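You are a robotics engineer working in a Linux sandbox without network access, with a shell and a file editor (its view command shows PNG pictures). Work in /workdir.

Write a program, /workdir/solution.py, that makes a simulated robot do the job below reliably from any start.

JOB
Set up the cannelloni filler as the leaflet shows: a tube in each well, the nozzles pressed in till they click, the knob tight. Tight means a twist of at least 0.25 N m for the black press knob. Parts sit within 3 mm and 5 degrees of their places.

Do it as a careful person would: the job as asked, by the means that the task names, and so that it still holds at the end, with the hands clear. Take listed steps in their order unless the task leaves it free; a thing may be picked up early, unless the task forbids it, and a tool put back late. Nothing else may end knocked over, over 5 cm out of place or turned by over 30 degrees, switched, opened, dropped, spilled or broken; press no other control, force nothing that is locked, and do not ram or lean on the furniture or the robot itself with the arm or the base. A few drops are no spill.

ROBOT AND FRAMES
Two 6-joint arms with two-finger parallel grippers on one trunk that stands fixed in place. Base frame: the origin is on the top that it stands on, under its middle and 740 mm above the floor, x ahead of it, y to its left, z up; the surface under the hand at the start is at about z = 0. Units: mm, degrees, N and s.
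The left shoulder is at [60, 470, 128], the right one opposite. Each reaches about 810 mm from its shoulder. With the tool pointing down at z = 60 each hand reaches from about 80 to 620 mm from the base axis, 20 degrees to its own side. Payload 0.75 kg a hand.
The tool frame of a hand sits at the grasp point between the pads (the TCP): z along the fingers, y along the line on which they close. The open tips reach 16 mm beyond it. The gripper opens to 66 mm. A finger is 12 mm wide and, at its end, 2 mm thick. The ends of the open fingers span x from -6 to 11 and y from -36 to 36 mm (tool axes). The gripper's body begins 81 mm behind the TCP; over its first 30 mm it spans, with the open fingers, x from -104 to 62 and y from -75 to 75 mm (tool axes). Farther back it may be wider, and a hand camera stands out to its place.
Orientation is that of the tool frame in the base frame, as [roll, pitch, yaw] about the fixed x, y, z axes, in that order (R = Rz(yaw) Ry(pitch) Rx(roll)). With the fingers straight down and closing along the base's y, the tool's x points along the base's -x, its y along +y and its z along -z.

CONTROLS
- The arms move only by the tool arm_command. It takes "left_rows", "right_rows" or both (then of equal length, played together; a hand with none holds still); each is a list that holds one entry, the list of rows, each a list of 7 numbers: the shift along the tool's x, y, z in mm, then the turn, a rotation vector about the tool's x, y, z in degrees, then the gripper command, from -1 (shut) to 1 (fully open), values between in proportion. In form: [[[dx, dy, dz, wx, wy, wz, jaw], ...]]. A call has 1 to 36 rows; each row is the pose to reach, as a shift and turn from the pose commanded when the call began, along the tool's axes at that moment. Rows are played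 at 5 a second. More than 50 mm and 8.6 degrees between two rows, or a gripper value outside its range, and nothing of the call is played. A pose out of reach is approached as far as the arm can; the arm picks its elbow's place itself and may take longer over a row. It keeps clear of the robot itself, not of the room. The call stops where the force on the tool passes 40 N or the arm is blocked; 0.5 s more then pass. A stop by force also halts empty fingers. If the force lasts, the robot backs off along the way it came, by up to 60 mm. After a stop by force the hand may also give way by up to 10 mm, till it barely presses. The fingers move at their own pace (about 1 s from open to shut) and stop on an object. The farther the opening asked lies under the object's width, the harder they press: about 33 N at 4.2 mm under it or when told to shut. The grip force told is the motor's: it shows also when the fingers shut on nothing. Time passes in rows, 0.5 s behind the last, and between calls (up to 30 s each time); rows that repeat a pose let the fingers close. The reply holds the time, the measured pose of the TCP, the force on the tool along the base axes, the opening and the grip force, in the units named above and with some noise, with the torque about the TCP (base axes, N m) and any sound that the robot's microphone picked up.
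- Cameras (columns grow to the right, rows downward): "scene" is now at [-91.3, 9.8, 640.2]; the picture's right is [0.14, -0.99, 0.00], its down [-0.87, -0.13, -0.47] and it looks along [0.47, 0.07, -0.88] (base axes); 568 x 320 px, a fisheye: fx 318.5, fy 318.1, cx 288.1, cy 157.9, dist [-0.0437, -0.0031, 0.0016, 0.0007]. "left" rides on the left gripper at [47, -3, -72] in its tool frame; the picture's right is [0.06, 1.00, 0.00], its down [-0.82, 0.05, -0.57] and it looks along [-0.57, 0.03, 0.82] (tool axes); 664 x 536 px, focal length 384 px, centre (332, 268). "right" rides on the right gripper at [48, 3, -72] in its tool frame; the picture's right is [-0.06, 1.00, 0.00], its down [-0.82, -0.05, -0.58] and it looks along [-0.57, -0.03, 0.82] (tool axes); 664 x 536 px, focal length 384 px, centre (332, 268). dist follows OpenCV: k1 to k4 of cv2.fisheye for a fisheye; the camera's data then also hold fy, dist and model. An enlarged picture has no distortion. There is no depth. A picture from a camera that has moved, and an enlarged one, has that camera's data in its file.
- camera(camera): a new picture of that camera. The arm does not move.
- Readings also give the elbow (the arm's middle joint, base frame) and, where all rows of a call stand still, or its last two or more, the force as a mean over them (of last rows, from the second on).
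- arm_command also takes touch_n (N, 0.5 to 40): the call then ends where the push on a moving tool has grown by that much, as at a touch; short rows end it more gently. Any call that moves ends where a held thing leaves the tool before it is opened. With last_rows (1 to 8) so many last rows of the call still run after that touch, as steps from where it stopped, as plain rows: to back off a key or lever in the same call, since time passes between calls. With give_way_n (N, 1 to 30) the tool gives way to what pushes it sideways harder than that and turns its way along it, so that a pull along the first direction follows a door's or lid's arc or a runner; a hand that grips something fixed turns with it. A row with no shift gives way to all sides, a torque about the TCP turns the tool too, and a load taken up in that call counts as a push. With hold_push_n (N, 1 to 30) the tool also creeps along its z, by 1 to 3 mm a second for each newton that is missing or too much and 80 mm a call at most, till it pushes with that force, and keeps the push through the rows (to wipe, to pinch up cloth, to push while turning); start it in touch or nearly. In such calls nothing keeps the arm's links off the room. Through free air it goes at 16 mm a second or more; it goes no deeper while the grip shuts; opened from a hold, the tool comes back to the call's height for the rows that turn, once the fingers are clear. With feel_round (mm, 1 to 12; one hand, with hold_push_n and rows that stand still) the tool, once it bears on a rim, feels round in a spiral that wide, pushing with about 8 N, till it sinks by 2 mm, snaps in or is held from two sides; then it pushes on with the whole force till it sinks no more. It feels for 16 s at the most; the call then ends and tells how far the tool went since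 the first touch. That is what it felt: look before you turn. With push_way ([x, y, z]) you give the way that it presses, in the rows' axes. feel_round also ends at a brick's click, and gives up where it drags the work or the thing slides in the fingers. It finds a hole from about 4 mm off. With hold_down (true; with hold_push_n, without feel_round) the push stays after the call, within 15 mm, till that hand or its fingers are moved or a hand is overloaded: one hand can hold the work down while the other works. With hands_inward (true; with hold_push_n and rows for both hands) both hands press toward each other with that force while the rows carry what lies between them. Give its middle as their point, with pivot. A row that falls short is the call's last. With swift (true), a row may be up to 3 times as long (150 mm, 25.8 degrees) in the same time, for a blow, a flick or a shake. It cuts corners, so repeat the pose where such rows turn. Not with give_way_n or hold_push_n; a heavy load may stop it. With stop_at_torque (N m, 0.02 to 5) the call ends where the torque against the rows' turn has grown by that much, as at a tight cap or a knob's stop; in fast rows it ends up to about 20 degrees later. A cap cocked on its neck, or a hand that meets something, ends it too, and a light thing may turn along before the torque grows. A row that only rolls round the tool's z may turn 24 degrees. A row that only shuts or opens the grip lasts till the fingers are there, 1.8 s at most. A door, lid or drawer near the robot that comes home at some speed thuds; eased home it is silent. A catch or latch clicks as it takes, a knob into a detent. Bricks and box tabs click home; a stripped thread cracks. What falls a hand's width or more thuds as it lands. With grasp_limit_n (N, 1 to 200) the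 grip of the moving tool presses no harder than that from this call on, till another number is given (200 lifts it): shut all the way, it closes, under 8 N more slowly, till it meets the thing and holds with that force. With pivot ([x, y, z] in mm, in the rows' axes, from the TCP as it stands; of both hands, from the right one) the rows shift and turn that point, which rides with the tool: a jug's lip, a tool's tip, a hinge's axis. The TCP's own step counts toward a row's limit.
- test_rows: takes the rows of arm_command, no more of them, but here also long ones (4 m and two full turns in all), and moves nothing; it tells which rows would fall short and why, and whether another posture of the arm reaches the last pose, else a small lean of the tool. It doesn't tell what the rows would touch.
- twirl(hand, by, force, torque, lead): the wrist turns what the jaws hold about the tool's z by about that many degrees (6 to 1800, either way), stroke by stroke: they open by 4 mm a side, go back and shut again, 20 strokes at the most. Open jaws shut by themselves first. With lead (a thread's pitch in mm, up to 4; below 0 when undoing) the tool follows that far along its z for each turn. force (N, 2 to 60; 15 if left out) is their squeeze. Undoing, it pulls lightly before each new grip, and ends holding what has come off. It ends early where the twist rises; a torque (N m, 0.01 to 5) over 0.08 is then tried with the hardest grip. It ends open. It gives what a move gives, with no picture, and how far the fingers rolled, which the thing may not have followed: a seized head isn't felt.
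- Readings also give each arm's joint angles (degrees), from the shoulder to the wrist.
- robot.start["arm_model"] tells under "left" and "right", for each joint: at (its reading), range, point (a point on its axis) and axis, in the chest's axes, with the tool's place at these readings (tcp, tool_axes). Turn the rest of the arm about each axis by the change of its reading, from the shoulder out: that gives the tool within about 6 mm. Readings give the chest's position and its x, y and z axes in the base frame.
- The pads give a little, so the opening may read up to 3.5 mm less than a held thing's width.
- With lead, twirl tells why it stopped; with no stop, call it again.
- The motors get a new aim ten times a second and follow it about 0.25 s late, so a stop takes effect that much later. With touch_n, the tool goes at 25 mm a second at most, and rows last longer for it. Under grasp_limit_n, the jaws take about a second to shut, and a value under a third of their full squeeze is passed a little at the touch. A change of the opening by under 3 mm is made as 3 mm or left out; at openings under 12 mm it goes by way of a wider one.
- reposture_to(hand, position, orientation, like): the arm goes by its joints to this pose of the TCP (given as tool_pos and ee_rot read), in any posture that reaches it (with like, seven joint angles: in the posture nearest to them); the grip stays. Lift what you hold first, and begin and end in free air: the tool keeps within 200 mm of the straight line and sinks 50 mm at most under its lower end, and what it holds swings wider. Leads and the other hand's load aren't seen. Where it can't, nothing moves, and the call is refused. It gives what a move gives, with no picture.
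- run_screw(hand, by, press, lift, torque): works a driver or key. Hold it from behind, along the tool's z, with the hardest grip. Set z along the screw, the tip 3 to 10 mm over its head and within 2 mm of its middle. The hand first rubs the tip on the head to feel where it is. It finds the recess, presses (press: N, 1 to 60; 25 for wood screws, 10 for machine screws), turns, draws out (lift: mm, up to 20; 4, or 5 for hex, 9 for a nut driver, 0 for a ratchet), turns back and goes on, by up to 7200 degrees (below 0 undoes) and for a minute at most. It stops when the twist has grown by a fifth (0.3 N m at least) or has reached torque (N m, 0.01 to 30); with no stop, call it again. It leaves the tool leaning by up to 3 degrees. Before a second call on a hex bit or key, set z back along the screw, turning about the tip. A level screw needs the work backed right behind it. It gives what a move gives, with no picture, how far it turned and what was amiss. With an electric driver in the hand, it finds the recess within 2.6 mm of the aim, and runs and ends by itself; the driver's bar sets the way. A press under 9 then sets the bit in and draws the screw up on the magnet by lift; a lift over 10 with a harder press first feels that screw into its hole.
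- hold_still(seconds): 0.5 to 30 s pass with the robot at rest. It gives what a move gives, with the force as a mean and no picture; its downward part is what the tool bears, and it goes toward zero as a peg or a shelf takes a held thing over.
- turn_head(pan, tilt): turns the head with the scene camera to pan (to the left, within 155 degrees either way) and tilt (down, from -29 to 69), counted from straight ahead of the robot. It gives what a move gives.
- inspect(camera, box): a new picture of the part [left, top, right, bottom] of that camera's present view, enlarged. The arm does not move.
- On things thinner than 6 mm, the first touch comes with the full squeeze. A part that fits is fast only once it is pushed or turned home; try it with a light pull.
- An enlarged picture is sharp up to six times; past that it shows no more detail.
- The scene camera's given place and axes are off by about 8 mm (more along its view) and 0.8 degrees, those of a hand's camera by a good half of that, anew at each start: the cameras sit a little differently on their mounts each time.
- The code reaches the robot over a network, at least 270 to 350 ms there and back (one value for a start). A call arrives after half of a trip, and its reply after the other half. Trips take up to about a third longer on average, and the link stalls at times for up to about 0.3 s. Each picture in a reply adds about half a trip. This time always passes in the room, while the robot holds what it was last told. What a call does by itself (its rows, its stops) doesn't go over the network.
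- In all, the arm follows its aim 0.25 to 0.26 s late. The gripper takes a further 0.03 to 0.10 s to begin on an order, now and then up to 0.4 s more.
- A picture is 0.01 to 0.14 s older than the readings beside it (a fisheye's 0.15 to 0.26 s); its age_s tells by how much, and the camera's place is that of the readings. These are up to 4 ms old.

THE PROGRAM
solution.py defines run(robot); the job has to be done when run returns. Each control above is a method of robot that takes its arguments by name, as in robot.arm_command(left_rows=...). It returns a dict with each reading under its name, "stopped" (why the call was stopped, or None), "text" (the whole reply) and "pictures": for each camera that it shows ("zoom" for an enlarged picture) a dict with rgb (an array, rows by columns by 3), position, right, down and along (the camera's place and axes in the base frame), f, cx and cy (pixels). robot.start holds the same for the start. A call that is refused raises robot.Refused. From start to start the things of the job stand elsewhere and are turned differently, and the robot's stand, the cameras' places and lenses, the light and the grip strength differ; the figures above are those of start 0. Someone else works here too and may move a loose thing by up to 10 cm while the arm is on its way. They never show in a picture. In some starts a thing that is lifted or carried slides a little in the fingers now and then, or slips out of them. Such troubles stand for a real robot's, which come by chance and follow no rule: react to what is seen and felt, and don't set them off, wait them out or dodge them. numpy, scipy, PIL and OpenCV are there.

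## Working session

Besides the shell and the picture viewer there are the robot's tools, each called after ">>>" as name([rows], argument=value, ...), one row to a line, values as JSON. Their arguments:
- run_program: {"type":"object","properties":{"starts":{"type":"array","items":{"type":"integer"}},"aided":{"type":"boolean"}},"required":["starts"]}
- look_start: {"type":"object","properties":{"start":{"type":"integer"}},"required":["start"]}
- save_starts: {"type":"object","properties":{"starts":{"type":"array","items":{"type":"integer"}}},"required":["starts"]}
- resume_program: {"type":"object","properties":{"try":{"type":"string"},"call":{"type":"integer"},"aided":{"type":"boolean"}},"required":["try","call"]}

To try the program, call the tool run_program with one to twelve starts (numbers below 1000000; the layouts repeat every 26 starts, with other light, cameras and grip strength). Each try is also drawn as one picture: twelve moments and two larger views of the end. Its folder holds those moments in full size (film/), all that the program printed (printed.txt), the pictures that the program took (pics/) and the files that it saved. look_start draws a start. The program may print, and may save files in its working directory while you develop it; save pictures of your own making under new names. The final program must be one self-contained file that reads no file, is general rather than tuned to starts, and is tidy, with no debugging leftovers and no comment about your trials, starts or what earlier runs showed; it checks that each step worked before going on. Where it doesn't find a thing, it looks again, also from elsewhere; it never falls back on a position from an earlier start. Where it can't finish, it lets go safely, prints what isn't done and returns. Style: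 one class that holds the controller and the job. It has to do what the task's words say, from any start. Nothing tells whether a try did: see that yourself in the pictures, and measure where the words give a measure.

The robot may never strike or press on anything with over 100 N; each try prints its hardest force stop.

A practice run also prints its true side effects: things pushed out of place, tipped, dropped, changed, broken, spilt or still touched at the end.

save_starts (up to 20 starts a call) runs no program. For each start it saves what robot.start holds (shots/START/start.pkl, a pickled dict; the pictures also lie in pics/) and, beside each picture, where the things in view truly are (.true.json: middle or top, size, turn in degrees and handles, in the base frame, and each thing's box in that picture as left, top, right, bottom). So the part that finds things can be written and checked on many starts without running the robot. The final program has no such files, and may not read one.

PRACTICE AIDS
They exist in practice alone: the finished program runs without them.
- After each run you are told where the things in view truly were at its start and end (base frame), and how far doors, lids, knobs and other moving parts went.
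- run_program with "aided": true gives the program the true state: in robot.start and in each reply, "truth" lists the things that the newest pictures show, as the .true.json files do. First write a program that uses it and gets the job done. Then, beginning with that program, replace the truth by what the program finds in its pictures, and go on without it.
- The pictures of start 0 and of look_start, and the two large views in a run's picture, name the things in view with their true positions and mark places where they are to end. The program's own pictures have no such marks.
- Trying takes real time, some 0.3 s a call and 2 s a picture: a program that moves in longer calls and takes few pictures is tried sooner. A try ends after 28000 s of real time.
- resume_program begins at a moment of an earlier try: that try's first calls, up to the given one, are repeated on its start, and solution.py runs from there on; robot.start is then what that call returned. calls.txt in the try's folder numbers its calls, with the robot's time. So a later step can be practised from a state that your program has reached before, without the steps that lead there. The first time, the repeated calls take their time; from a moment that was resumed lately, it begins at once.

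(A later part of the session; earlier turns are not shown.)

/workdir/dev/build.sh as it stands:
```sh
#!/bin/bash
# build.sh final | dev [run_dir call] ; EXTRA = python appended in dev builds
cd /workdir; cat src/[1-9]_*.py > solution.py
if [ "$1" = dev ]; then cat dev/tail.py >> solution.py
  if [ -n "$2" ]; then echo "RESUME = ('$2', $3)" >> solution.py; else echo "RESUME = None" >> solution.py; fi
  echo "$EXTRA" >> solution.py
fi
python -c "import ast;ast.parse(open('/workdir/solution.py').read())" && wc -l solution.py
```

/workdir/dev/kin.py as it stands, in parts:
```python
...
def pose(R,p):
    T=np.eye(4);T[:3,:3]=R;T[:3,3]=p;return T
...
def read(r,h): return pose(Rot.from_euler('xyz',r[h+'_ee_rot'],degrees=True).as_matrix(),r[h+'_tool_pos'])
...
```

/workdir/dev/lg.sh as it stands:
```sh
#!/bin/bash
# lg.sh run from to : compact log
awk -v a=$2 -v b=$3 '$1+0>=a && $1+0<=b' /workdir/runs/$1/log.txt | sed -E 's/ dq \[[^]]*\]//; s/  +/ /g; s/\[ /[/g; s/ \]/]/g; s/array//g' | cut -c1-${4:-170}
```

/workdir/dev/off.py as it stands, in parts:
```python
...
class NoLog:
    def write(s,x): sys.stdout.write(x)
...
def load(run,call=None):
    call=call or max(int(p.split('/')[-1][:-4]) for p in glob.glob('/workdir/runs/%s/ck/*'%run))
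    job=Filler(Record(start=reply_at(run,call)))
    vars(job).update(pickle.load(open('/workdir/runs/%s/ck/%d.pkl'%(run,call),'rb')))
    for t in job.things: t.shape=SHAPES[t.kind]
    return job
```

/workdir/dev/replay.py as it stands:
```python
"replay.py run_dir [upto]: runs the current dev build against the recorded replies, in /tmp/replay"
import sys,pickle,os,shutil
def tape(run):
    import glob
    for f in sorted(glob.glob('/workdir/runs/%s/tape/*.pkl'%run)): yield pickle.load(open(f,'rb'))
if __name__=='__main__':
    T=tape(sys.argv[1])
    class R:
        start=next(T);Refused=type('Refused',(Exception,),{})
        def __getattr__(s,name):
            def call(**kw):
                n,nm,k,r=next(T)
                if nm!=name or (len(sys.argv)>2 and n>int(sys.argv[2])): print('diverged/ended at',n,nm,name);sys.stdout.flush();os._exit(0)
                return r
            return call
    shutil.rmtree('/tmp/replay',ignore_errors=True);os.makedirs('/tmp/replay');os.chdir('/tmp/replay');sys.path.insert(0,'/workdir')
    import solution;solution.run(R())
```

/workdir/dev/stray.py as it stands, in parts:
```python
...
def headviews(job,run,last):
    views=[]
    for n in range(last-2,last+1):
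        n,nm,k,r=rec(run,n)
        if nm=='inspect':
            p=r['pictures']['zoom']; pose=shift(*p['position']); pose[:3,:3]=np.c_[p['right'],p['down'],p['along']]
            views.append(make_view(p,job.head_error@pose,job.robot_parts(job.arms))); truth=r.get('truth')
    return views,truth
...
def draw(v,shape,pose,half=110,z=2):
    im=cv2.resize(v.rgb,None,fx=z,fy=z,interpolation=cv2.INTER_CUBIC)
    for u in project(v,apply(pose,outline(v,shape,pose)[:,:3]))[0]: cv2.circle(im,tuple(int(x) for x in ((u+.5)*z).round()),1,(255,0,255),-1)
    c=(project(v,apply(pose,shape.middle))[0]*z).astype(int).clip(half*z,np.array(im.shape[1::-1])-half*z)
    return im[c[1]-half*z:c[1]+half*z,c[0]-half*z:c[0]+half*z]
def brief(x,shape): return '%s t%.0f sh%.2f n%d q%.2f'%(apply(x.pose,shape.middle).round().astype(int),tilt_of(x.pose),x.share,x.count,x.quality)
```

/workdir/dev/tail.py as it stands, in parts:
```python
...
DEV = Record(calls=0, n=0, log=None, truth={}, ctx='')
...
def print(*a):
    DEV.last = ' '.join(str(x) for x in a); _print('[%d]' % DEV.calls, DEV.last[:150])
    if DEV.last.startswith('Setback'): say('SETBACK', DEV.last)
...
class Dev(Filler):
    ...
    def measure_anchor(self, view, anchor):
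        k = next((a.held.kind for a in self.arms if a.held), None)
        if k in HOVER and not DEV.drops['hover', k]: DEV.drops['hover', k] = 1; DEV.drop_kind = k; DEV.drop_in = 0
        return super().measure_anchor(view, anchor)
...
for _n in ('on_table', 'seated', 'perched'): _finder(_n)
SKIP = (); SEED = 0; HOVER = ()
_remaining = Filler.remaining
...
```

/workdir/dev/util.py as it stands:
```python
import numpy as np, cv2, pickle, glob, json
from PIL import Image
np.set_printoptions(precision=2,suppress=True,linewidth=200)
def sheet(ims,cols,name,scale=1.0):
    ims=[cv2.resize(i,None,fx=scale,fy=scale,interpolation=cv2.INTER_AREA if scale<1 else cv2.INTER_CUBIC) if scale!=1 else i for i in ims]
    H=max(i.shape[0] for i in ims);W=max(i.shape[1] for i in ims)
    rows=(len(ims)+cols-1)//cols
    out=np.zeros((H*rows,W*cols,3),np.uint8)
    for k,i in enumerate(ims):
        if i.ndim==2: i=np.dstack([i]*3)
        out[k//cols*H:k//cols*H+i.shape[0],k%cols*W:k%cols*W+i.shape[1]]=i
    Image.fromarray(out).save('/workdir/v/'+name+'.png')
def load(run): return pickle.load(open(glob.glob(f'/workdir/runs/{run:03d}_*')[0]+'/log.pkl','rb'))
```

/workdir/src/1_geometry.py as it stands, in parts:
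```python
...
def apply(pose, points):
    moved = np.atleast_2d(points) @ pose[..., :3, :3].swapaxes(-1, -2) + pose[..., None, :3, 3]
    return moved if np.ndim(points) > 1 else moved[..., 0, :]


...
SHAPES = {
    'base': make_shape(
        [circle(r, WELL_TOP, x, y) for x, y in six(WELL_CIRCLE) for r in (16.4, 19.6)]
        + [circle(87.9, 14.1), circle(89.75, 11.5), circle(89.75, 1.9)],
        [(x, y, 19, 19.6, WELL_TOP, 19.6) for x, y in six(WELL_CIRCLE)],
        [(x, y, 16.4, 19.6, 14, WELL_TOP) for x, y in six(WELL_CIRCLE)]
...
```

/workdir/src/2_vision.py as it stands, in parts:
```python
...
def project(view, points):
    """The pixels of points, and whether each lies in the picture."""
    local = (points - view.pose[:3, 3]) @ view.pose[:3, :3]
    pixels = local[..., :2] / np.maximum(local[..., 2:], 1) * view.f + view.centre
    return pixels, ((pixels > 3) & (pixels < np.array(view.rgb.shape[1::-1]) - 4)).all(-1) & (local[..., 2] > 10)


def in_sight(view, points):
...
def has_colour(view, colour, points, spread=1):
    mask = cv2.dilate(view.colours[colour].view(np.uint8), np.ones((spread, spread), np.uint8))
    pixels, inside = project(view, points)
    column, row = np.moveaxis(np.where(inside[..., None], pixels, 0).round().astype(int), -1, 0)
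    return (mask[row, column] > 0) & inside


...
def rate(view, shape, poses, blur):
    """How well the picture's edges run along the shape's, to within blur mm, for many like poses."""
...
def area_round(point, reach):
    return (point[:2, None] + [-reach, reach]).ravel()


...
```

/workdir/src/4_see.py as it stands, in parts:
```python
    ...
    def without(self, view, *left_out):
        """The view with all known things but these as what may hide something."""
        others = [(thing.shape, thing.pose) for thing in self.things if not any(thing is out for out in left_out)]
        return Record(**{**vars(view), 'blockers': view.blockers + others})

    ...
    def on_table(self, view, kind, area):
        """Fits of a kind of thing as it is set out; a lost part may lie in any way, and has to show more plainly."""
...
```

```bash
cd /workdir && python - <<'E'
p='dev/tail.py'; s=open(p).read()
s=s.replace("if k in HOVER and not DEV.drops['hover', k]: DEV.drops['hover', k] = 1; DEV.drop_kind = k; DEV.drop_in = 0",
"if k in HOVER and not DEV.drops['hover', k] and DEV.dice.random() < HOVER[k]: DEV.drops['hover', k] = 1; DEV.drop_kind = k; DEV.drop_in = 0")
s=s.replace("HOVER = ()","HOVER = {}")
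open(p,'w').write(s)
E
EXTRA="DROP = dict(tube=(.15,1), sleeve=(.25,1), disc=(.25,1), nozzle=(.25,2), barrel=(.4,1), piston=(.3,1), knob=(.6,1)); HOVER = dict(sleeve=.4, disc=.2, nozzle=.08, barrel=.25, piston=.25, knob=.25); SEED = 7" bash dev/build.sh dev; df -h /workdir | tail -1; du -sh runs
```

```text
1930 solution.py
/dev/vda        252G  2.7G   79G   4% /
1005M	runs
```

>>> run_program(starts=[27,28,32,33,34,35], aided=true)

```text
start 27: the program ran to its end; ended at 4159 s after 1294 calls; force stops 0; side effects: none; picture: runs/025_start27/film.png
truly, at the start (base frame, mm): cannelloni tube middle [79.0, -54.0, 45.0], turned 173.0 degrees; cannelloni tube middle [312.0, 338.0, 45.0], turned -42.0 degrees; cannelloni tube middle [156.0, 302.0, 45.0], turned -57.0 degrees; cannelloni tube middle [461.0, 287.0, 45.0], turned -176.0 degrees; cannelloni tube middle [255.0, 75.0, 45.0], turned -121.0 degrees; cannelloni tube middle [283.0, 155.0, 45.0], turned -162.0 degrees; black spacer sleeve middle [467.0, -11.0, 48.0], turned 44.0 degrees; white nozzle disc middle [418.0, 157.0, 15.0], turned -90.0 degrees; clear barrel middle [303.0, -600.0, 28.0], turned 115.0 degrees; blue piston middle [413.0, -285.0, 20.0], turned -157.0 degrees; red nozzle middle [164.0, 10.0, 10.0], turned 86.0 degrees; red nozzle middle [162.0, -381.0, 10.0], turned 85.0 degrees; red nozzle middle [80.0, -199.0, 10.0], turned -80.0 degrees; red nozzle middle [356.0, -413.0, 10.0], turned 116.0 degrees; red nozzle middle [131.0, -136.0, 10.0], turned 156.0 degrees; red nozzle middle [136.0, -203.0, 10.0], turned -64.0 degrees
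truly, at the end (base frame, mm): cannelloni tube middle [326.0, -40.0, 59.0], turned -17.0 degrees; cannelloni tube middle [281.0, -65.0, 59.0], turned 73.0 degrees; cannelloni tube middle [280.0, -115.0, 59.0], turned -111.0 degrees; white nozzle disc middle [325.0, -90.0, 125.0], turned 150.0 degrees; clear barrel middle [325.0, -90.0, 145.0], turned -8.0 degrees; blue piston middle [325.0, -90.0, 160.0], turned -173.0 degrees; red nozzle middle [281.0, -66.0, 111.0], turned -143.0 degrees; red nozzle middle [282.0, -116.0, 111.0], turned -162.0 degrees; black press knob middle [566.0, -466.0, 19.0], turned -47.0 degrees; nozzle block middle [265.0, -290.0, 17.0], turned -90.0 degrees; filler foot middle [325.0, -90.0, 99.0], turned -90.0 degrees
[97] Setback: the left arm was stopped: let go for a test.
[108] Setback: the fingers missed the tube.
[121] Setback: the fingers missed the tube.
[133] Setback: the fingers missed the tube.
[145] Setback: the fingers missed the tube.
[157] Setback: the fingers missed the tube.
[168] Setback: the fingers missed the tube.
[181] Setback: the fingers missed the tube.
[188] Setback: the tube is not where it was.
[354] Setback: the right arm was stopped: let go for a test.
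[374] Setback: the right arm was stopped: let go for a test.
[437] Setback: the right arm does not reach so far.
[458] Setback: the right arm was stopped: let go for a test.
[583] Setback: the right arm was stopped: let go for a test.
[660] Setback: no way to take a knob.
[740] Setback: no way to take a knob.
[820] Setback: no way to take a knob.
[901] Setback: no way to take a knob.
[979] Setback: no way to take a knob.
[1057] Setback: no way to take a knob.
[1135] Setback: no way to take a knob.
[1215] Setback: no way to take a knob.
[1293] Setback: no way to take a knob.
[1294] Not done: 1 knob, tightening.
[1294] placed 16 cpu 863 wall 3516

start 28: the program ran to its end; ended at 1461 s after 633 calls; force stops 0; side effects: none; picture: runs/025_start28/film.png
truly, at the start (base frame, mm): cannelloni tube middle [421.0, 455.0, 45.0], turned -173.0 degrees; cannelloni tube middle [187.0, 211.0, 45.0], turned -168.0 degrees; cannelloni tube middle [360.0, 436.0, 45.0], turned 127.0 degrees; cannelloni tube middle [268.0, 380.0, 45.0], turned 0.0 degrees; cannelloni tube middle [278.0, 536.0, 45.0], turned -109.0 degrees; cannelloni tube middle [280.0, 180.0, 45.0], turned 109.0 degrees; black spacer sleeve middle [486.0, 53.0, 48.0], turned 136.0 degrees; white nozzle disc middle [470.0, 255.0, 15.0], turned -82.0 degrees; clear barrel middle [446.0, -449.0, 28.0], turned -125.0 degrees; blue piston middle [441.0, -235.0, 20.0], turned -85.0 degrees; red nozzle middle [107.0, 11.0, 10.0], turned 170.0 degrees; red nozzle middle [194.0, -41.0, 10.0], turned -30.0 degrees; red nozzle middle [156.0, 65.0, 10.0], turned -66.0 degrees; red nozzle middle [150.0, -113.0, 10.0], turned -2.0 degrees; red nozzle middle [463.0, -113.0, 10.0], turned 68.0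 degrees; red nozzle middle [97.0, -192.0, 10.0], turned 11.0 degrees
truly, at the end (base frame, mm): cannelloni tube middle [324.0, -41.0, 59.0], turned 6.0 degrees; cannelloni tube middle [280.0, 35.0, 59.0], turned 95.0 degrees; cannelloni tube middle [282.0, -13.0, 59.0], turned 92.0 degrees; white nozzle disc middle [325.0, 11.0, 125.0], turned -90.0 degrees; clear barrel middle [325.0, 10.0, 145.0], turned 18.0 degrees; blue piston middle [324.0, 11.0, 160.0], turned -20.0 degrees; red nozzle middle [282.0, -14.0, 111.0], turned 143.0 degrees; black press knob middle [325.0, 11.0, 189.0], turned 110.0 degrees; nozzle block middle [265.0, -190.0, 17.0], turned -90.0 degrees
[44] Setback: the left arm was stopped: let go for a test.
[174] Setback: the left arm was stopped: let go for a test.
[310] Setback: the left arm was stopped: let go for a test.
[325] Setback: the right arm was stopped: let go for a test.
[512] Setback: the right arm was stopped: let go for a test.
[633] The filler is set up.
[633] placed 17 cpu 128 wall 1720

start 32: the program ran to its end; ended at 3511 s after 1056 calls; force stops 0; side effects: can nozzle4 on the floor; picture: runs/025_start32/film.png
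truly, at the start (base frame, mm): cannelloni tube middle [245.0, 228.0, 45.0], turned -26.0 degrees; cannelloni tube middle [115.0, -116.0, 45.0], turned 5.0 degrees; cannelloni tube middle [249.0, 293.0, 45.0], turned -150.0 degrees; cannelloni tube middle [378.0, 56.0, 45.0], turned 100.0 degrees; cannelloni tube middle [299.0, 114.0, 45.0], turned -50.0 degrees; cannelloni tube middle [490.0, -4.0, 45.0], turned 131.0 degrees; black spacer sleeve middle [418.0, 125.0, 48.0], turned -109.0 degrees; white nozzle disc middle [492.0, 279.0, 15.0], turned -7.0 degrees; clear barrel middle [320.0, -525.0, 28.0], turned -163.0 degrees; blue piston middle [443.0, -277.0, 20.0], turned 77.0 degrees; red nozzle middle [85.0, -247.0, 10.0], turned -164.0 degrees; red nozzle middle [259.0, 48.0, 10.0], turned -26.0 degrees; red nozzle middle [189.0, -114.0, 10.0], turned -172.0 degrees; red nozzle middle [463.0, -104.0, 10.0], turned 148.0 degrees; red nozzle middle [136.0, -332.0, 10.0], turned -161.0 degrees; red nozzle middle [469.0, -442.0, 10.0], turned 31.0 degrees
truly, at the end (base frame, mm): cannelloni tube middle [282.0, -115.0, 59.0], turned 64.0 degrees; cannelloni tube middle [282.0, -65.0, 59.0], turned -107.0 degrees; cannelloni tube middle [326.0, -40.0, 59.0], turned 53.0 degrees; white nozzle disc middle [325.0, -90.0, 125.0], turned 29.0 degrees; clear barrel middle [320.0, -525.0, 28.0], turned -163.0 degrees; blue piston middle [443.0, -277.0, 20.0], turned 77.0 degrees; red nozzle middle [324.0, -140.0, 111.0], turned -54.0 degrees; red nozzle middle [369.0, -66.0, 111.0], turned 63.0 degrees; red nozzle middle [326.0, -40.0, 111.0], turned -134.0 degrees; red nozzle middle [281.0, -114.0, 111.0], turned -162.0 degrees; red nozzle middle [-166.0, -302.0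, -730.0], turned -150.0 degrees; red nozzle middle [368.0, -116.0, 111.0], turned -47.0 degrees; black press knob middle [603.0, -380.0, 10.0], turned -156.0 degrees; nozzle block middle [265.0, -290.0, 17.0], turned -90.0 degrees; filler foot middle [325.0, -90.0, 99.0], turned -90.0 degrees
[43] Setback: the right arm was stopped: let go for a test.
[282] Setback: the right arm was stopped: let go for a test.
[355] Setback: the right arm was stopped: let go for a test.
[499] Setback: no way to take a nozzle.
[581] Setback: no way to take a nozzle.
[644] Setback: the nozzle is not where it was.
[659] Setback: no free way for the right arm.
[726] Setback: no way to take a nozzle.
[809] Setback: no way to take a nozzle.
[891] Setback: no way to take a nozzle.
[973] Setback: no way to take a nozzle.
[1055] Setback: no way to take a nozzle.
[1056] Not done: 1 nozzle, 1 barrel, 1 piston, 1 knob, tightening.
[1056] placed 13 cpu 336 wall 2470

start 33: the program ran to its end; ended at 4251 s after 1303 calls; force stops 0; side effects: none; picture: runs/025_start33/film.png
truly, at the start (base frame, mm): cannelloni tube middle [370.0, 54.0, 45.0], turned 155.0 degrees; cannelloni tube middle [200.0, 58.0, 45.0], turned -161.0 degrees; cannelloni tube middle [176.0, 325.0, 45.0], turned -84.0 degrees; cannelloni tube middle [214.0, 276.0, 45.0], turned 113.0 degrees; cannelloni tube middle [406.0, 280.0, 45.0], turned -42.0 degrees; cannelloni tube middle [197.0, 225.0, 45.0], turned -160.0 degrees; black spacer sleeve middle [438.0, 106.0, 48.0], turned 65.0 degrees; white nozzle disc middle [560.0, 250.0, 15.0], turned -78.0 degrees; clear barrel middle [341.0, -482.0, 28.0], turned -34.0 degrees; blue piston middle [444.0, -290.0, 20.0], turned -85.0 degrees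; red nozzle middle [466.0, -49.0, 10.0], turned -43.0 degrees; red nozzle middle [69.0, -326.0, 10.0], turned 37.0 degrees; red nozzle middle [508.0, -467.0, 10.0], turned 93.0 degrees; red nozzle middle [479.0, -153.0, 10.0], turned 116.0 degrees; red nozzle middle [196.0, -127.0, 10.0], turned 8.0 degrees; red nozzle middle [264.0, 49.0, 10.0], turned 178.0 degrees
truly, at the end (base frame, mm): cannelloni tube middle [368.0, -114.0, 59.0], turned 177.0 degrees; cannelloni tube middle [325.0, -38.0, 59.0], turned 13.0 degrees; cannelloni tube middle [283.0, -114.0, 59.0], turned -125.0 degrees; cannelloni tube middle [282.0, -65.0, 59.0], turned -99.0 degrees; white nozzle disc middle [325.0, -90.0, 125.0], turned -90.0 degrees; clear barrel middle [325.0, -89.0, 145.0], turned 136.0 degrees; blue piston middle [325.0, -90.0, 160.0], turned -85.0 degrees; red nozzle middle [282.0, -114.0, 111.0], turned -155.0 degrees; red nozzle middle [282.0, -64.0, 111.0], turned 171.0 degrees; black press knob middle [140.0, 1.0, 19.0], turned 136.0 degrees; nozzle block middle [265.0, -290.0, 17.0], turned -90.0 degrees; filler foot middle [325.0, -90.0, 99.0], turned -90.0 degrees
[49] Setback: the left arm was stopped: let go for a test.
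[78] Setback: the right arm was stopped: let go for a test.
[228] Setback: the disc is not where it was.
[429] Setback: the right arm was stopped: let go for a test.
[447] Setback: the right arm was stopped: let go for a test.
[508] Setback: the right arm was stopped: let go for a test.
[673] Setback: no way to take a knob.
[753] Setback: no way to take a knob.
[834] Setback: no way to take a knob.
[912] Setback: no way to take a knob.
[991] Setback: no way to take a knob.
[1070] Setback: no way to take a knob.
[1147] Setback: no way to take a knob.
[1226] Setback: no way to take a knob.
[1302] Setback: no way to take a knob.
[1303] Not done: 1 knob, tightening.
[1303] placed 16 cpu 810 wall 3472

start 34: the program ran to its end; ended at 3309 s after 1146 calls; force stops 0; side effects: none; picture: runs/025_start34/film.png
truly, at the start (base frame, mm): cannelloni tube middle [355.0, 375.0, 45.0], turned 64.0 degrees; cannelloni tube middle [412.0, 474.0, 45.0], turned 98.0 degrees; cannelloni tube middle [44.0, 236.0, 45.0], turned 160.0 degrees; cannelloni tube middle [266.0, 426.0, 45.0], turned 133.0 degrees; cannelloni tube middle [272.0, 140.0, 45.0], turned 142.0 degrees; cannelloni tube middle [455.0, 375.0, 45.0], turned -23.0 degrees; black spacer sleeve middle [272.0, 190.0, 48.0], turned -96.0 degrees; white nozzle disc middle [433.0, 234.0, 15.0], turned -91.0 degrees; clear barrel middle [236.0, -397.0, 28.0], turned 17.0 degrees; blue piston middle [443.0, -174.0, 20.0], turned -91.0 degrees; red nozzle middle [124.0, -31.0, 10.0], turned -172.0 degrees; red nozzle middle [484.0, 14.0, 10.0], turned 76.0 degrees; red nozzle middle [480.0, -293.0, 10.0], turned -7.0 degrees; red nozzle middle [168.0, -126.0, 10.0], turned -67.0 degrees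; red nozzle middle [390.0, -298.0, 10.0], turned -110.0 degrees; red nozzle middle [378.0, -383.0, 10.0], turned -161.0 degrees
truly, at the end (base frame, mm): cannelloni tube middle [325.0, -41.0, 59.0], turned -168.0 degrees; cannelloni tube middle [282.0, 35.0, 59.0], turned -54.0 degrees; cannelloni tube middle [282.0, -15.0, 59.0], turned -126.0 degrees; white nozzle disc middle [325.0, 10.0, 125.0], turned 30.0 degrees; clear barrel middle [325.0, 12.0, 145.0], turned -81.0 degrees; blue piston middle [427.0, -132.0, 24.0], turned 56.0 degrees; red nozzle middle [282.0, 35.0, 111.0], turned 133.0 degrees; red nozzle middle [369.0, 35.0, 111.0], turned 6.0 degrees; red nozzle middle [325.0, -40.0, 111.0], turned -63.0 degrees; red nozzle middle [325.0, 60.0, 111.0], turned -130.0 degrees; red nozzle middle [368.0, -15.0, 111.0], turned -45.0 degrees; red nozzle middle [282.0, -15.0, 111.0], turned -156.0 degrees; black press knob middle [526.0, -362.0, 10.0], turned -64.0 degrees; nozzle block middle [265.0, -190.0, 17.0], turned -90.0 degrees
[116] Setback: the right arm was stopped: let go for a test.
[237] Setback: the left arm was stopped: let go for a test.
[273] Setback: the left arm was stopped: let go for a test.
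[280] Setback: the disc is not where it was.
[296] Setback: the left arm was stopped: let go for a test.
[336] Setback: the left arm was stopped: let go for a test.
[429] Setback: the left arm was stopped: let go for a test.
[551] Setback: the right arm was stopped: let go for a test.
[566] Setback: the fingers missed the piston.
[573] Setback: the piston is not where it was.
[656] Setback: no way to take a piston.
[736] Setback: no way to take a piston.
[820] Setback: no way to take a piston.
[901] Setback: no way to take a piston.
[984] Setback: no way to take a piston.
[1066] Setback: no way to take a piston.
[1145] Setback: no way to take a piston.
[1146] Not done: 1 piston, 1 knob, tightening.
[1146] placed 15 cpu 404 wall 2611

start 35: the program ran to its end; ended at 1703 s after 720 calls; force stops 0; side effects: none; picture: runs/025_start35/film.png
truly, at the start (base frame, mm): cannelloni tube middle [149.0, 290.0, 45.0], turned 4.0 degrees; cannelloni tube middle [355.0, 120.0, 45.0], turned 91.0 degrees; cannelloni tube middle [208.0, 383.0, 45.0], turned 158.0 degrees; cannelloni tube middle [74.0, 313.0, 45.0], turned -174.0 degrees; cannelloni tube middle [306.0, 125.0, 45.0], turned 43.0 degrees; cannelloni tube middle [82.0, 12.0, 45.0], turned -153.0 degrees; black spacer sleeve middle [148.0, 146.0, 48.0], turned 107.0 degrees; white nozzle disc middle [407.0, 322.0, 15.0], turned -156.0 degrees; clear barrel middle [251.0, -502.0, 28.0], turned -43.0 degrees; blue piston middle [384.0, -247.0, 20.0], turned -88.0 degrees; red nozzle middle [36.0, -303.0, 10.0], turned -146.0 degrees; red nozzle middle [245.0, -363.0, 10.0], turned -58.0 degrees; red nozzle middle [118.0, -350.0, 10.0], turned -55.0 degrees; red nozzle middle [89.0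, -100.0, 10.0], turned -106.0 degrees; red nozzle middle [431.0, -5.0, 10.0], turned -97.0 degrees; red nozzle middle [288.0, -227.0, 10.0], turned -88.0 degrees
truly, at the end (base frame, mm): cannelloni tube middle [230.0, -15.0, 59.0], turned 94.0 degrees; cannelloni tube middle [232.0, -66.0, 59.0], turned -2.0 degrees; cannelloni tube middle [274.0, 10.0, 59.0], turned -38.0 degrees; white nozzle disc middle [274.0, -40.0, 125.0], turned 90.0 degrees; clear barrel middle [276.0, -40.0, 145.0], turned 54.0 degrees; blue piston middle [275.0, -40.0, 160.0], turned -173.0 degrees; red nozzle middle [231.0, -65.0, 111.0], turned -127.0 degrees; red nozzle middle [231.0, -15.0, 111.0], turned -45.0 degrees; black press knob middle [275.0, -40.0, 189.0], turned -147.0 degrees; nozzle block middle [215.0, -240.0, 17.0], turned -90.0 degrees
[122] Setback: the left arm was stopped: let go for a test.
[182] Setback: the left arm was stopped: let go for a test.
[196] Setback: the right arm was stopped: let go for a test.
[233] Setback: the left arm was stopped: let go for a test.
[368] Setback: the left arm was stopped: let go for a test.
[445] Setback: the right arm was stopped: let go for a test.
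[503] Setback: the right arm was stopped: let go for a test.
[541] Setback: the right arm was stopped: let go for a test.
[720] The filler is set up.
[720] placed 17 cpu 164 wall 1848
```

```bash
cd /workdir && cat dev/ev.sh; PAT='CAND' bash dev/ev.sh 025_start27 570 745 | cut -c1-260 | head -60
```

```text
#!/bin/bash
# ev.sh run [from to]: events
awk -v a=${2:-0} -v b=${3:-99999} '$1+0>=a && $1+0<=b' /workdir/runs/$1/log.txt | grep -E "DROP|SETBACK|FOUND|RELAY|EARLY|${PAT:-xxxx}" | sed -E 's/  +/ /g; s/\[ /[/g; s/ \]/]/g; s/array//g; s/Setback: //' | cut -c1-${4:-200}
581 DROP knob row 1
583 SETBACK the right arm was stopped: let go for a test.
627 CAND perched knob [387 -152 175] t149 sh0.86 n19 q0.47;
630 CAND perched knob [303 -221 58] t56 sh0.85 n105 q0.34; [357 -5 29] t88 sh0.86 n124 q0.31;
660 SETBACK no way to take a knob.
666 CAND perched knob [383 -159 175] t39 sh0.71 n22 q0.45;
669 CAND perched knob [301 -221 58] t56 sh0.87 n108 q0.36;
740 SETBACK no way to take a knob.
```

```bash
cd /workdir && PAT='CAND' bash dev/ev.sh 025_start27 85 200 | cut -c1-260 | head -60; cat dev/off.py dev/stray.py
```

```text
 95 DROP tube row 12
 97 SETBACK the left arm was stopped: let go for a test.
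102 CAND seated tube [280 -65 58] t2 sh0.69 n67 q0.64;
102 CAND seated tube [278 -64 56] t2 sh0.73 n69 q0.66;
102 FOUND tube [277.7 -64.4 55.6] tilt 2 survey 15s
108 SETBACK the fingers missed the tube.
121 SETBACK the fingers missed the tube.
133 SETBACK the fingers missed the tube.
145 SETBACK the fingers missed the tube.
157 SETBACK the fingers missed the tube.
168 SETBACK the fingers missed the tube.
181 SETBACK the fingers missed the tube.
188 SETBACK the tube is not where it was.
192 CAND seated tube [282 -64 63] t4 sh0.68 n69 q0.35;
192 CAND seated tube [282 -64 63] t4 sh0.72 n73 q0.39;
194 CAND perched tube [293 -22 38] t68 sh0.93 n71 q0.79; [292 -20 34] t69 sh0.94 n72 q0.79; [299 -40 51] t54 sh0.86 n61 q0.65; [268 -231 58] t71 sh0.67 n76 q0.44; [299 -82 62] t20 sh0.89 n50 q0.55; [2
194 FOUND tube [291.9 -20.5 34.] tilt 69 search 15s
"offline job from a checkpoint"
import sys,pickle,glob; sys.path[:0]=['/workdir/dev','/workdir']
from replay import tape
from solution import *
import solution
class NoLog:
    def write(s,x): sys.stdout.write(x)
    def flush(s): pass
DEV.log=NoLog()
def rec(run,n): return pickle.load(open('/workdir/runs/%s/tape/%04d.pkl'%(run,n),'rb'))
def reply_at(run,call):
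    for n in range(call,0,-1):
        try: r=rec(run,n)[3]
        except FileNotFoundError: break
        if 'left_tool_pos' in r: return r
    r={}
    for h in SIDE:
        p=forward(h,PARKED); r[h+'_tool_pos']=p[:3,3]; r[h+'_ee_rot']=Rotation.from_matrix(p[:3,:3]).as_euler('xyz',degrees=True); r[h+'_grip_width']=66.
    return r
def load(run,call=None):
    call=call or max(int(p.split('/')[-1][:-4]) for p in glob.glob('/workdir/runs/%s/ck/*'%run))
    job=Filler(Record(start=reply_at(run,call)))
    vars(job).update(pickle.load(open('/workdir/runs/%s/ck/%d.pkl'%(run,call),'rb')))
    for t in job.things: t.shape=SHAPES[t.kind]
    return job
import sys,time; sys.path.insert(0,'/workdir/dev')
from off import *
from util import sheet
import solution
solution.overlay=lambda *a:None
import builtins; print=builtins.print
def headviews(job,run,last):
    views=[]
    for n in range(last-2,last+1):
        n,nm,k,r=rec(run,n)
        if nm=='inspect':
            p=r['pictures']['zoom']; pose=shift(*p['position']); pose[:3,:3]=np.c_[p['right'],p['down'],p['along']]
            views.append(make_view(p,job.head_error@pose,job.robot_parts(job.arms))); truth=r.get('truth')
    return views,truth
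def handview(job,run,n):
    n,nm,k,r=rec(run,n); job.reply=reply_at(run,n); job.robot=Record(camera=lambda **kw:r)
    return job.hand_view(next(a for a in job.arms if a.hand==k['camera'])),r.get('truth')
def draw(v,shape,pose,half=110,z=2):
    im=cv2.resize(v.rgb,None,fx=z,fy=z,interpolation=cv2.INTER_CUBIC)
    for u in project(v,apply(pose,outline(v,shape,pose)[:,:3]))[0]: cv2.circle(im,tuple(int(x) for x in ((u+.5)*z).round()),1,(255,0,255),-1)
    c=(project(v,apply(pose,shape.middle))[0]*z).astype(int).clip(half*z,np.array(im.shape[1::-1])-half*z)
    return im[c[1]-half*z:c[1]+half*z,c[0]-half*z:c[0]+half*z]
def brief(x,shape): return '%s t%.0f sh%.2f n%d q%.2f'%(apply(x.pose,shape.middle).round().astype(int),tilt_of(x.pose),x.share,x.count,x.quality)
```

```bash
cd /workdir && bash dev/lg.sh 025_start27 102 122 190 | grep -v "^$" | head -50; ls runs/025_start27/ov | awk -F_ '$1>=102 && $1<=125' | head -30; cat dev/ov.py
```

```text
102 fit on_table tube share 0.00 n 0 [0.7 0.2 -0. -0. -0. 0.]
102 fit on_table tube share 0.00 n 0 [-1. -0.3 -0. 0. 0. 0.]
102 fit on_table tube share 0.00 n 0 [0. 0. 0. 0. 0. 0.]
102 fit on_table tube share 0.00 n 0 [0. 0. 0. 0. 0. 0.]
102 fit on_table tube share 0.00 n 0 [0. 0. 0. 0. 0. 0.]
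102 fit on_table tube share 0.00 n 0 [0. 0. 0. 0. 0. 0.]
102 fit on_table tube share 0.00 n 0 [0.5 -0.7 -0. 0. -0. 4.]
102 fit on_table tube share 0.58 n 29 [3.9 -0.1 0. -0. 0. 3.8]
102 fit on_table tube share 0.00 n 0 [-0.1 -1.5 -0. 0. 0. -3.9]
102 fit on_table tube share 1.00 n 17 [0. 1.7 0. -0. -0. -0.]
102 fit on_table tube share 0.00 n 0 [0. 0. 0. 0. 0. 0.]
102 fit on_table tube share 0.00 n 0 [0. 0. 0. 0. 0. 0.]
102 fit on_table tube share 0.00 n 0 [0. 0. 0. 0. 0. 0.]
102 fit on_table tube share 0.00 n 0 [0. 0. 0. 0. 0. 0.]
102 fit on_table tube share 0.89 n 17 [2. 0.9 0. 0. 0. 1.2]
102 fit on_table tube share 0.00 n 0 [0. 0. 0. 0. 0. 0.]
102 fit on_table tube share 0.00 n 0 [0. 0. 0. 0. 0. 0.]
102 fit on_table tube share 0.82 n 42 [0.8 -0.4 0. 0. -0. 1.3]
102 CAND seated tube [280 -65 58] t2 sh0.69 n67 q0.64;
102 fit on_table tube share 1.00 n 16 [0.2 1.7 0. -0. -0. -0.]
102 fit on_table tube share 0.97 n 28 [-2.6 0.9 -0. 0. -0. -0.]
102 fit on_table tube share 0.00 n 0 [0. 0. 0. 0. 0. 0.]
102 fit on_table tube share 0.90 n 18 [-0.9 0.7 -0. 0. 0. 0.5]
102 fit on_table tube share 0.00 n 0 [0.4 -4.2 0. -0. 0. 2.1]
102 fit on_table tube share 0.00 n 0 [-2.9 -3. -0. -0. -0. -0.9]
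102 fit on_table tube share 0.00 n 0 [0. 0. 0. 0. 0. 0.]
102 fit on_table tube share 0.00 n 0 [6.4 -0.3 0.1 0. 0. 3.4]
102 fit on_table tube share 0.88 n 45 [0.3 -0.2 0.1 -0. 0. 1.3]
102 CAND seated tube [278 -64 56] t2 sh0.73 n69 q0.66;
102 FOUND tube [277.7 -64.4 55.6] tilt 2 survey 15s
102 SURVEY bas[323 -91 20] lea[538 -110 5] blo[259 -291 18] dis[419 157 16] pis[407 -288 21] bar[292 -601 27] tub[157 308 45] tub[316 343 45] sle[468 -12 48] noz[161 11 10] noz[73 -198 10] n
102 TRUTH tub[369 -115 59] t0 tub[312 338 45] t0 tub[156 302 45] t0 tub[370 -65 59] t0 tub[325 -141 59] t0 tub[299 -66 60] t27
102 ADVANCE tube cpu 66 wall 289
102 PLAN tube 0.3s ('right', ([278.6, -65.6, 10.6]), 'tilt 30', 'cost 9.0', 'slot', ([-50., 0., 14.]))
103 travel/cross r 25 pad [261.9 -45. 125.3] err [-0.1 0.1 0.5] F [2.8 13.1 0.7] w 44.3 0.0
104 fit refit tube share 0.70 n 63 [-4.9 4.4 -5.6 -0.7 -2.5 0.2]
104 fit refit nozzle share 0.94 n 59 [1.7 -0.1 -0.4 -0.1 0.1 0.4]
105 pick/glide r 4 pad [262.4 -47.9 103.5] err [1.2 -0.1 1.2] F [0.6 0.5 2.6] w 44.3 0.1
106 pick/glide r 6 pad [270.3 -57.2 79.4] err [-0.5 1.6 -1.5] F [3.1 11.3 -0.8] w 44.3 0.0
107 settle/nudge r 3 pad [270.2 -58.6 80.6] err [-0.6 0.2 -0.3] F [2.5 12.7 -0.9] w 44.3 0.2
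108 pick/set_jaws r 3 pad [271.1 -59.8 80.8] err [0.9 -1.2 0.3] F [2.9 12.5 0.1] w 0.0 1.5
108 SETBACK Setback: the fingers missed the tube.
108 RECOVER Setback: the fingers missed the tube.
109 back_off/glide r 7 pad [256. -41.7 118.8] err [1.7 -0.9 0.8] F [-1.8 -11.4 -0.6] w 0.0 1.4
110 park/cross r 25 pad [375.4 -418.7 288.8] err [1.4 0.8 -1.] F [6.6 1.2 4.7] w 0.0 1.3
113 SURVEY bas[323 -91 20] lea[538 -110 5] blo[259 -291 18] dis[419 157 16] pis[407 -288 21] bar[292 -601 27] tub[157 308 45] tub[316 343 45] sle[468 -12 48] noz[163 11 10] noz[73 -198 10] n
113 TRUTH tub[369 -115 59] t0 tub[312 338 45] t0 tub[156 302 45] t0 tub[370 -65 59] t0 tub[325 -141 59] t0 tub[299 -66 60] t27
113 ADVANCE tube cpu 70 wall 318
113 PLAN tube 0.3s ('right', ([275.6, -61.7, 5.]), 'tilt 30', 'cost 9.4', 'slot', ([-50., 0., 14.]))
114 travel/cross r 33 pad [246.9 -56.1 118.3] err [1. 1. 0.] F [0.3 0.7 2.4] w 44.3 0.1
102_293_on_table_tube.jpg
102_294_on_table_tube.jpg
102_295_on_table_tube.jpg
102_296_on_table_tube.jpg
102_297_on_table_tube.jpg
102_298_on_table_tube.jpg
102_299_on_table_tube.jpg
102_300_on_table_tube.jpg
102_301_on_table_tube.jpg
102_302_on_table_tube.jpg
102_303_on_table_tube.jpg
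102_304_on_table_tube.jpg
102_305_on_table_tube.jpg
102_306_on_table_tube.jpg
102_307_on_table_tube.jpg
102_308_on_table_tube.jpg
102_309_on_table_tube.jpg
102_310_on_table_tube.jpg
102_311_on_table_tube.jpg
102_312_on_table_tube.jpg
102_313_on_table_tube.jpg
102_314_on_table_tube.jpg
102_315_on_table_tube.jpg
102_316_on_table_tube.jpg
102_317_on_table_tube.jpg
102_318_on_table_tube.jpg
102_319_on_table_tube.jpg
104_320_refit_tube.jpg
104_321_refit_nozzle.jpg
115_322_refit_tube.jpg
"ov.py run cols scale pattern...: contact sheet of overlays"
import sys,glob; sys.path.insert(0,'/workdir/dev')
from util import *
d=sys.argv[1] if sys.argv[1].startswith('/') else '/workdir/runs/'+sys.argv[1]
fs=[f for p in sys.argv[4:] for f in sorted(glob.glob(d+'/ov/'+p+'*'))]
print(len(fs))
sheet([np.array(Image.open(f)) for f in fs],int(sys.argv[2]),'ov',float(sys.argv[3]))
```

```bash
cd /workdir && python dev/ov.py 025_start27 2 0.8 104_320 115_322
```

```text
2
```

View /workdir/v/ov.png

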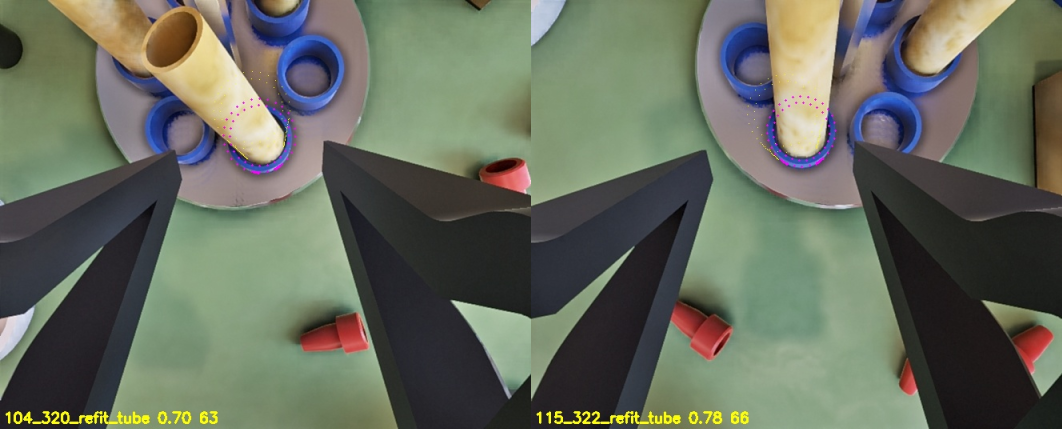

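```bash
cd /workdir && PAT='CAND|TRUTH' bash dev/ev.sh 025_start33 500 680 | cut -c1-260 | head -30; ls runs/025_start33/ck | sort -n | tail -12 | tr '\n' ' '; grep -n "SURVEY" runs/025_start33/log.txt | awk '{print $1}' | tail -22 | tr '\n' ' '; echo;  PAT='CAND' bash dev/ev.sh 025_start33 220 250 | cut -c1-260; bash dev/lg.sh 025_start33 226 229 200 | head
```

```text
506 DROP knob row 17
508 SETBACK the right arm was stopped: let go for a test.
545 TRUTH tub[325 -140 59] t0 tub[368 -114 59] t0 tub[325 -38 59] t0 tub[283 -114 59] t0 tub[369 -65 59] t0 tub[282 -65 59] t0 dis[325 -90 125] t0 bar[325 -89 145] t0 noz[369 -65 111] t0 noz[326 -40 1
554 CAND perched knob [323 -245 54] t100 sh0.70 n111 q0.47;
567 CAND perched knob [360 -161 146] t98 sh0.79 n101 q0.30;
570 CAND perched knob [415 -31 20] t139 sh0.84 n119 q0.33;
579 CAND on_table knob [519 -88 9] t180 sh0.96 n133 q0.52;
579 FOUND knob [519.2 -87.8 8.9] tilt 180 search 1s
579 TRUTH tub[325 -140 59] t0 tub[368 -114 59] t0 tub[325 -38 59] t0 tub[283 -114 59] t0 tub[369 -65 59] t0 tub[282 -65 59] t0 dis[325 -90 125] t0 bar[325 -89 145] t0 noz[369 -65 111] t0 noz[326 -40 1
579 PLAN knob 0.5s ('right', ([519.2, -87.8, 18.4]), 'tilt 126', 'cost 8.6', 'RELAY', ([146.6, 6.6, 22.4]))
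598 CAND on_table knob [137 2 19] t90 sh0.82 n99 q0.34;
600 CAND perched knob [239 -91 173] t150 sh0.72 n99 q0.38; [250 -101 172] t30 sh0.74 n102 q0.45; [268 -108 181] t32 sh0.76 n109 q0.44;
632 TRUTH tub[325 -140 59] t0 tub[368 -114 59] t0 tub[325 -38 59] t0 tub[283 -114 59] t0 tub[369 -65 59] t0 tub[282 -65 59] t0 dis[325 -90 125] t0 bar[325 -89 145] t0 noz[369 -65 111] t0 noz[326 -40 1
636 CAND on_table knob [137 2 19] t90 sh0.81 n97 q0.34;
641 CAND perched knob [323 -251 55] t100 sh0.68 n97 q0.48; [322 -266 38] t80 sh0.74 n88 q0.38;
657 CAND perched knob [421 -31 17] t41 sh0.73 n94 q0.36;
673 TRUTH tub[325 -140 59] t0 tub[368 -114 59] t0 tub[325 -38 59] t0 tub[283 -114 59] t0 tub[369 -65 59] t0 tub[282 -65 59] t0 dis[325 -90 125] t0 bar[325 -89 145] t0 noz[369 -65 111] t0 noz[326 -40 1
673 SETBACK no way to take a knob.
677 CAND on_table knob [137 2 19] t90 sh0.82 n99 q0.34;
477.pkl 497.pkl 545.pkl 632.pkl 712.pkl 793.pkl 873.pkl 951.pkl 1029.pkl 1109.pkl 1186.pkl 1264.pkl 860:434 896:452 984:513 1073:549 1176:598 1268:636 1359:677 1446:716 1540:757 1632:797 1723:838 1808:877 1895:916 1977:955 2070:995 2156:1033 2245:1074 2329:1113 2417:1151 2498:1190 2587:1230 2678:1268 
228 SETBACK the disc is not where it was.
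232 CAND on_table disc [608 231 15] t0 sh0.97 n438 q0.85;
232 CAND on_table disc [608 231 15] t0 sh0.98 n442 q0.87;
232 FOUND disc [608.4 230.7 15.] tilt 0 survey 2s
226 park/cross r 16 pad [382. -407.7 288.1] err [-0.8 -0.7 -1.4] F [-0.5 -0.2 -3.6] w 36.9 0.0
227 travel/cross l 25 pad [541.2 246.2 61.5] err [0.7 -1.8 1.5] F [-4.1 2.3 0.9] w 50.5 0.1
228 fit refit disc share 0.17 n 51 [-2.5 -14. 0.6 -0.5 -0.1 1.4]
228 fit on_table disc share 0.42 n 108 [-0. -0.8 -0.8 -0.3 0.7 2.6]
228 fit on_table disc share 0.17 n 49 [0.4 0.1 -0.3 -0.2 0.1 0.3]
228 SETBACK Setback: the disc is not where it was.
228 RECOVER Setback: the disc is not where it was.
229 park/cross l 25 pad [374. 431.8 286.] err [0.4 -0.7 -0.5] F [6.7 -1.3 2.6] w 50.5 0.1
```

```bash
cd /tmp && cat > k1.py <<'E'
import sys; sys.path.insert(0,'/workdir/dev')
from stray import *
ims=[]
for run,ck,last in (('025_start33',632,636),('025_start27',None,None)):
    if ck is None:
        import re
        cks=sorted(int(p.split('/')[-1][:-4]) for p in glob.glob('/workdir/runs/%s/ck/*'%run)); ck=[c for c in cks if c>600][0]
        last=[int(l.split()[0]) for l in open('/workdir/runs/%s/log.txt'%run) if 'SURVEY' in l and int(l.split()[0])>ck][0]
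    job=load(run,ck); views,truth=headviews(job,run,last)
    t=[t for t in truth if 'knob' in t['name']]; print(run,ck,last,t)
    sh=SHAPES['knob']
    c=np.array([140,1,19.]) if '33' in run else np.array([566,-466,19.])
    for v in views:
        if not project(v,c)[1]: continue
        w=job.without(v); fits=job.on_table(w,'knob',area_round(c,40))
        f=max(fits,key=lambda f:f.quality,default=None)
        if f:
            marks=apply(f.pose,sh.marks); marks=marks[in_sight(w,marks)]
            print(brief(f,sh), 'col',has_colour(w,'black',marks,3).mean(),'rate',rate(w,sh,f.pose[None],.3))
            ims+= [draw(w,sh,f.pose,30,6)]
        im=cv2.resize(v.rgb,None,fx=6,fy=6,interpolation=cv2.INTER_CUBIC); u=(project(v,c)[0]*6).astype(int).clip(180,568*6-180)
        ims.append(im[u[1]-180:u[1]+180,u[0]-180:u[0]+180])
sheet(ims,4,'ov',1)
E
python k1.py
```

```text
025_start33 632 636 []
[144   9   9] t180 sh0.56 n66 q0.28 col 1.0 rate [0.25]
[137   2  19] t90 sh0.84 n113 q0.45 col 0.8333333333333334 rate [0.4]
[138   2  19] t90 sh0.85 n104 q0.36 col 0.6666666666666666 rate [0.39]
025_start27 621 625 []
[ 558 -471   19] t90 sh0.81 n109 q0.33 col 0.9166666666666666 rate [0.19]
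```

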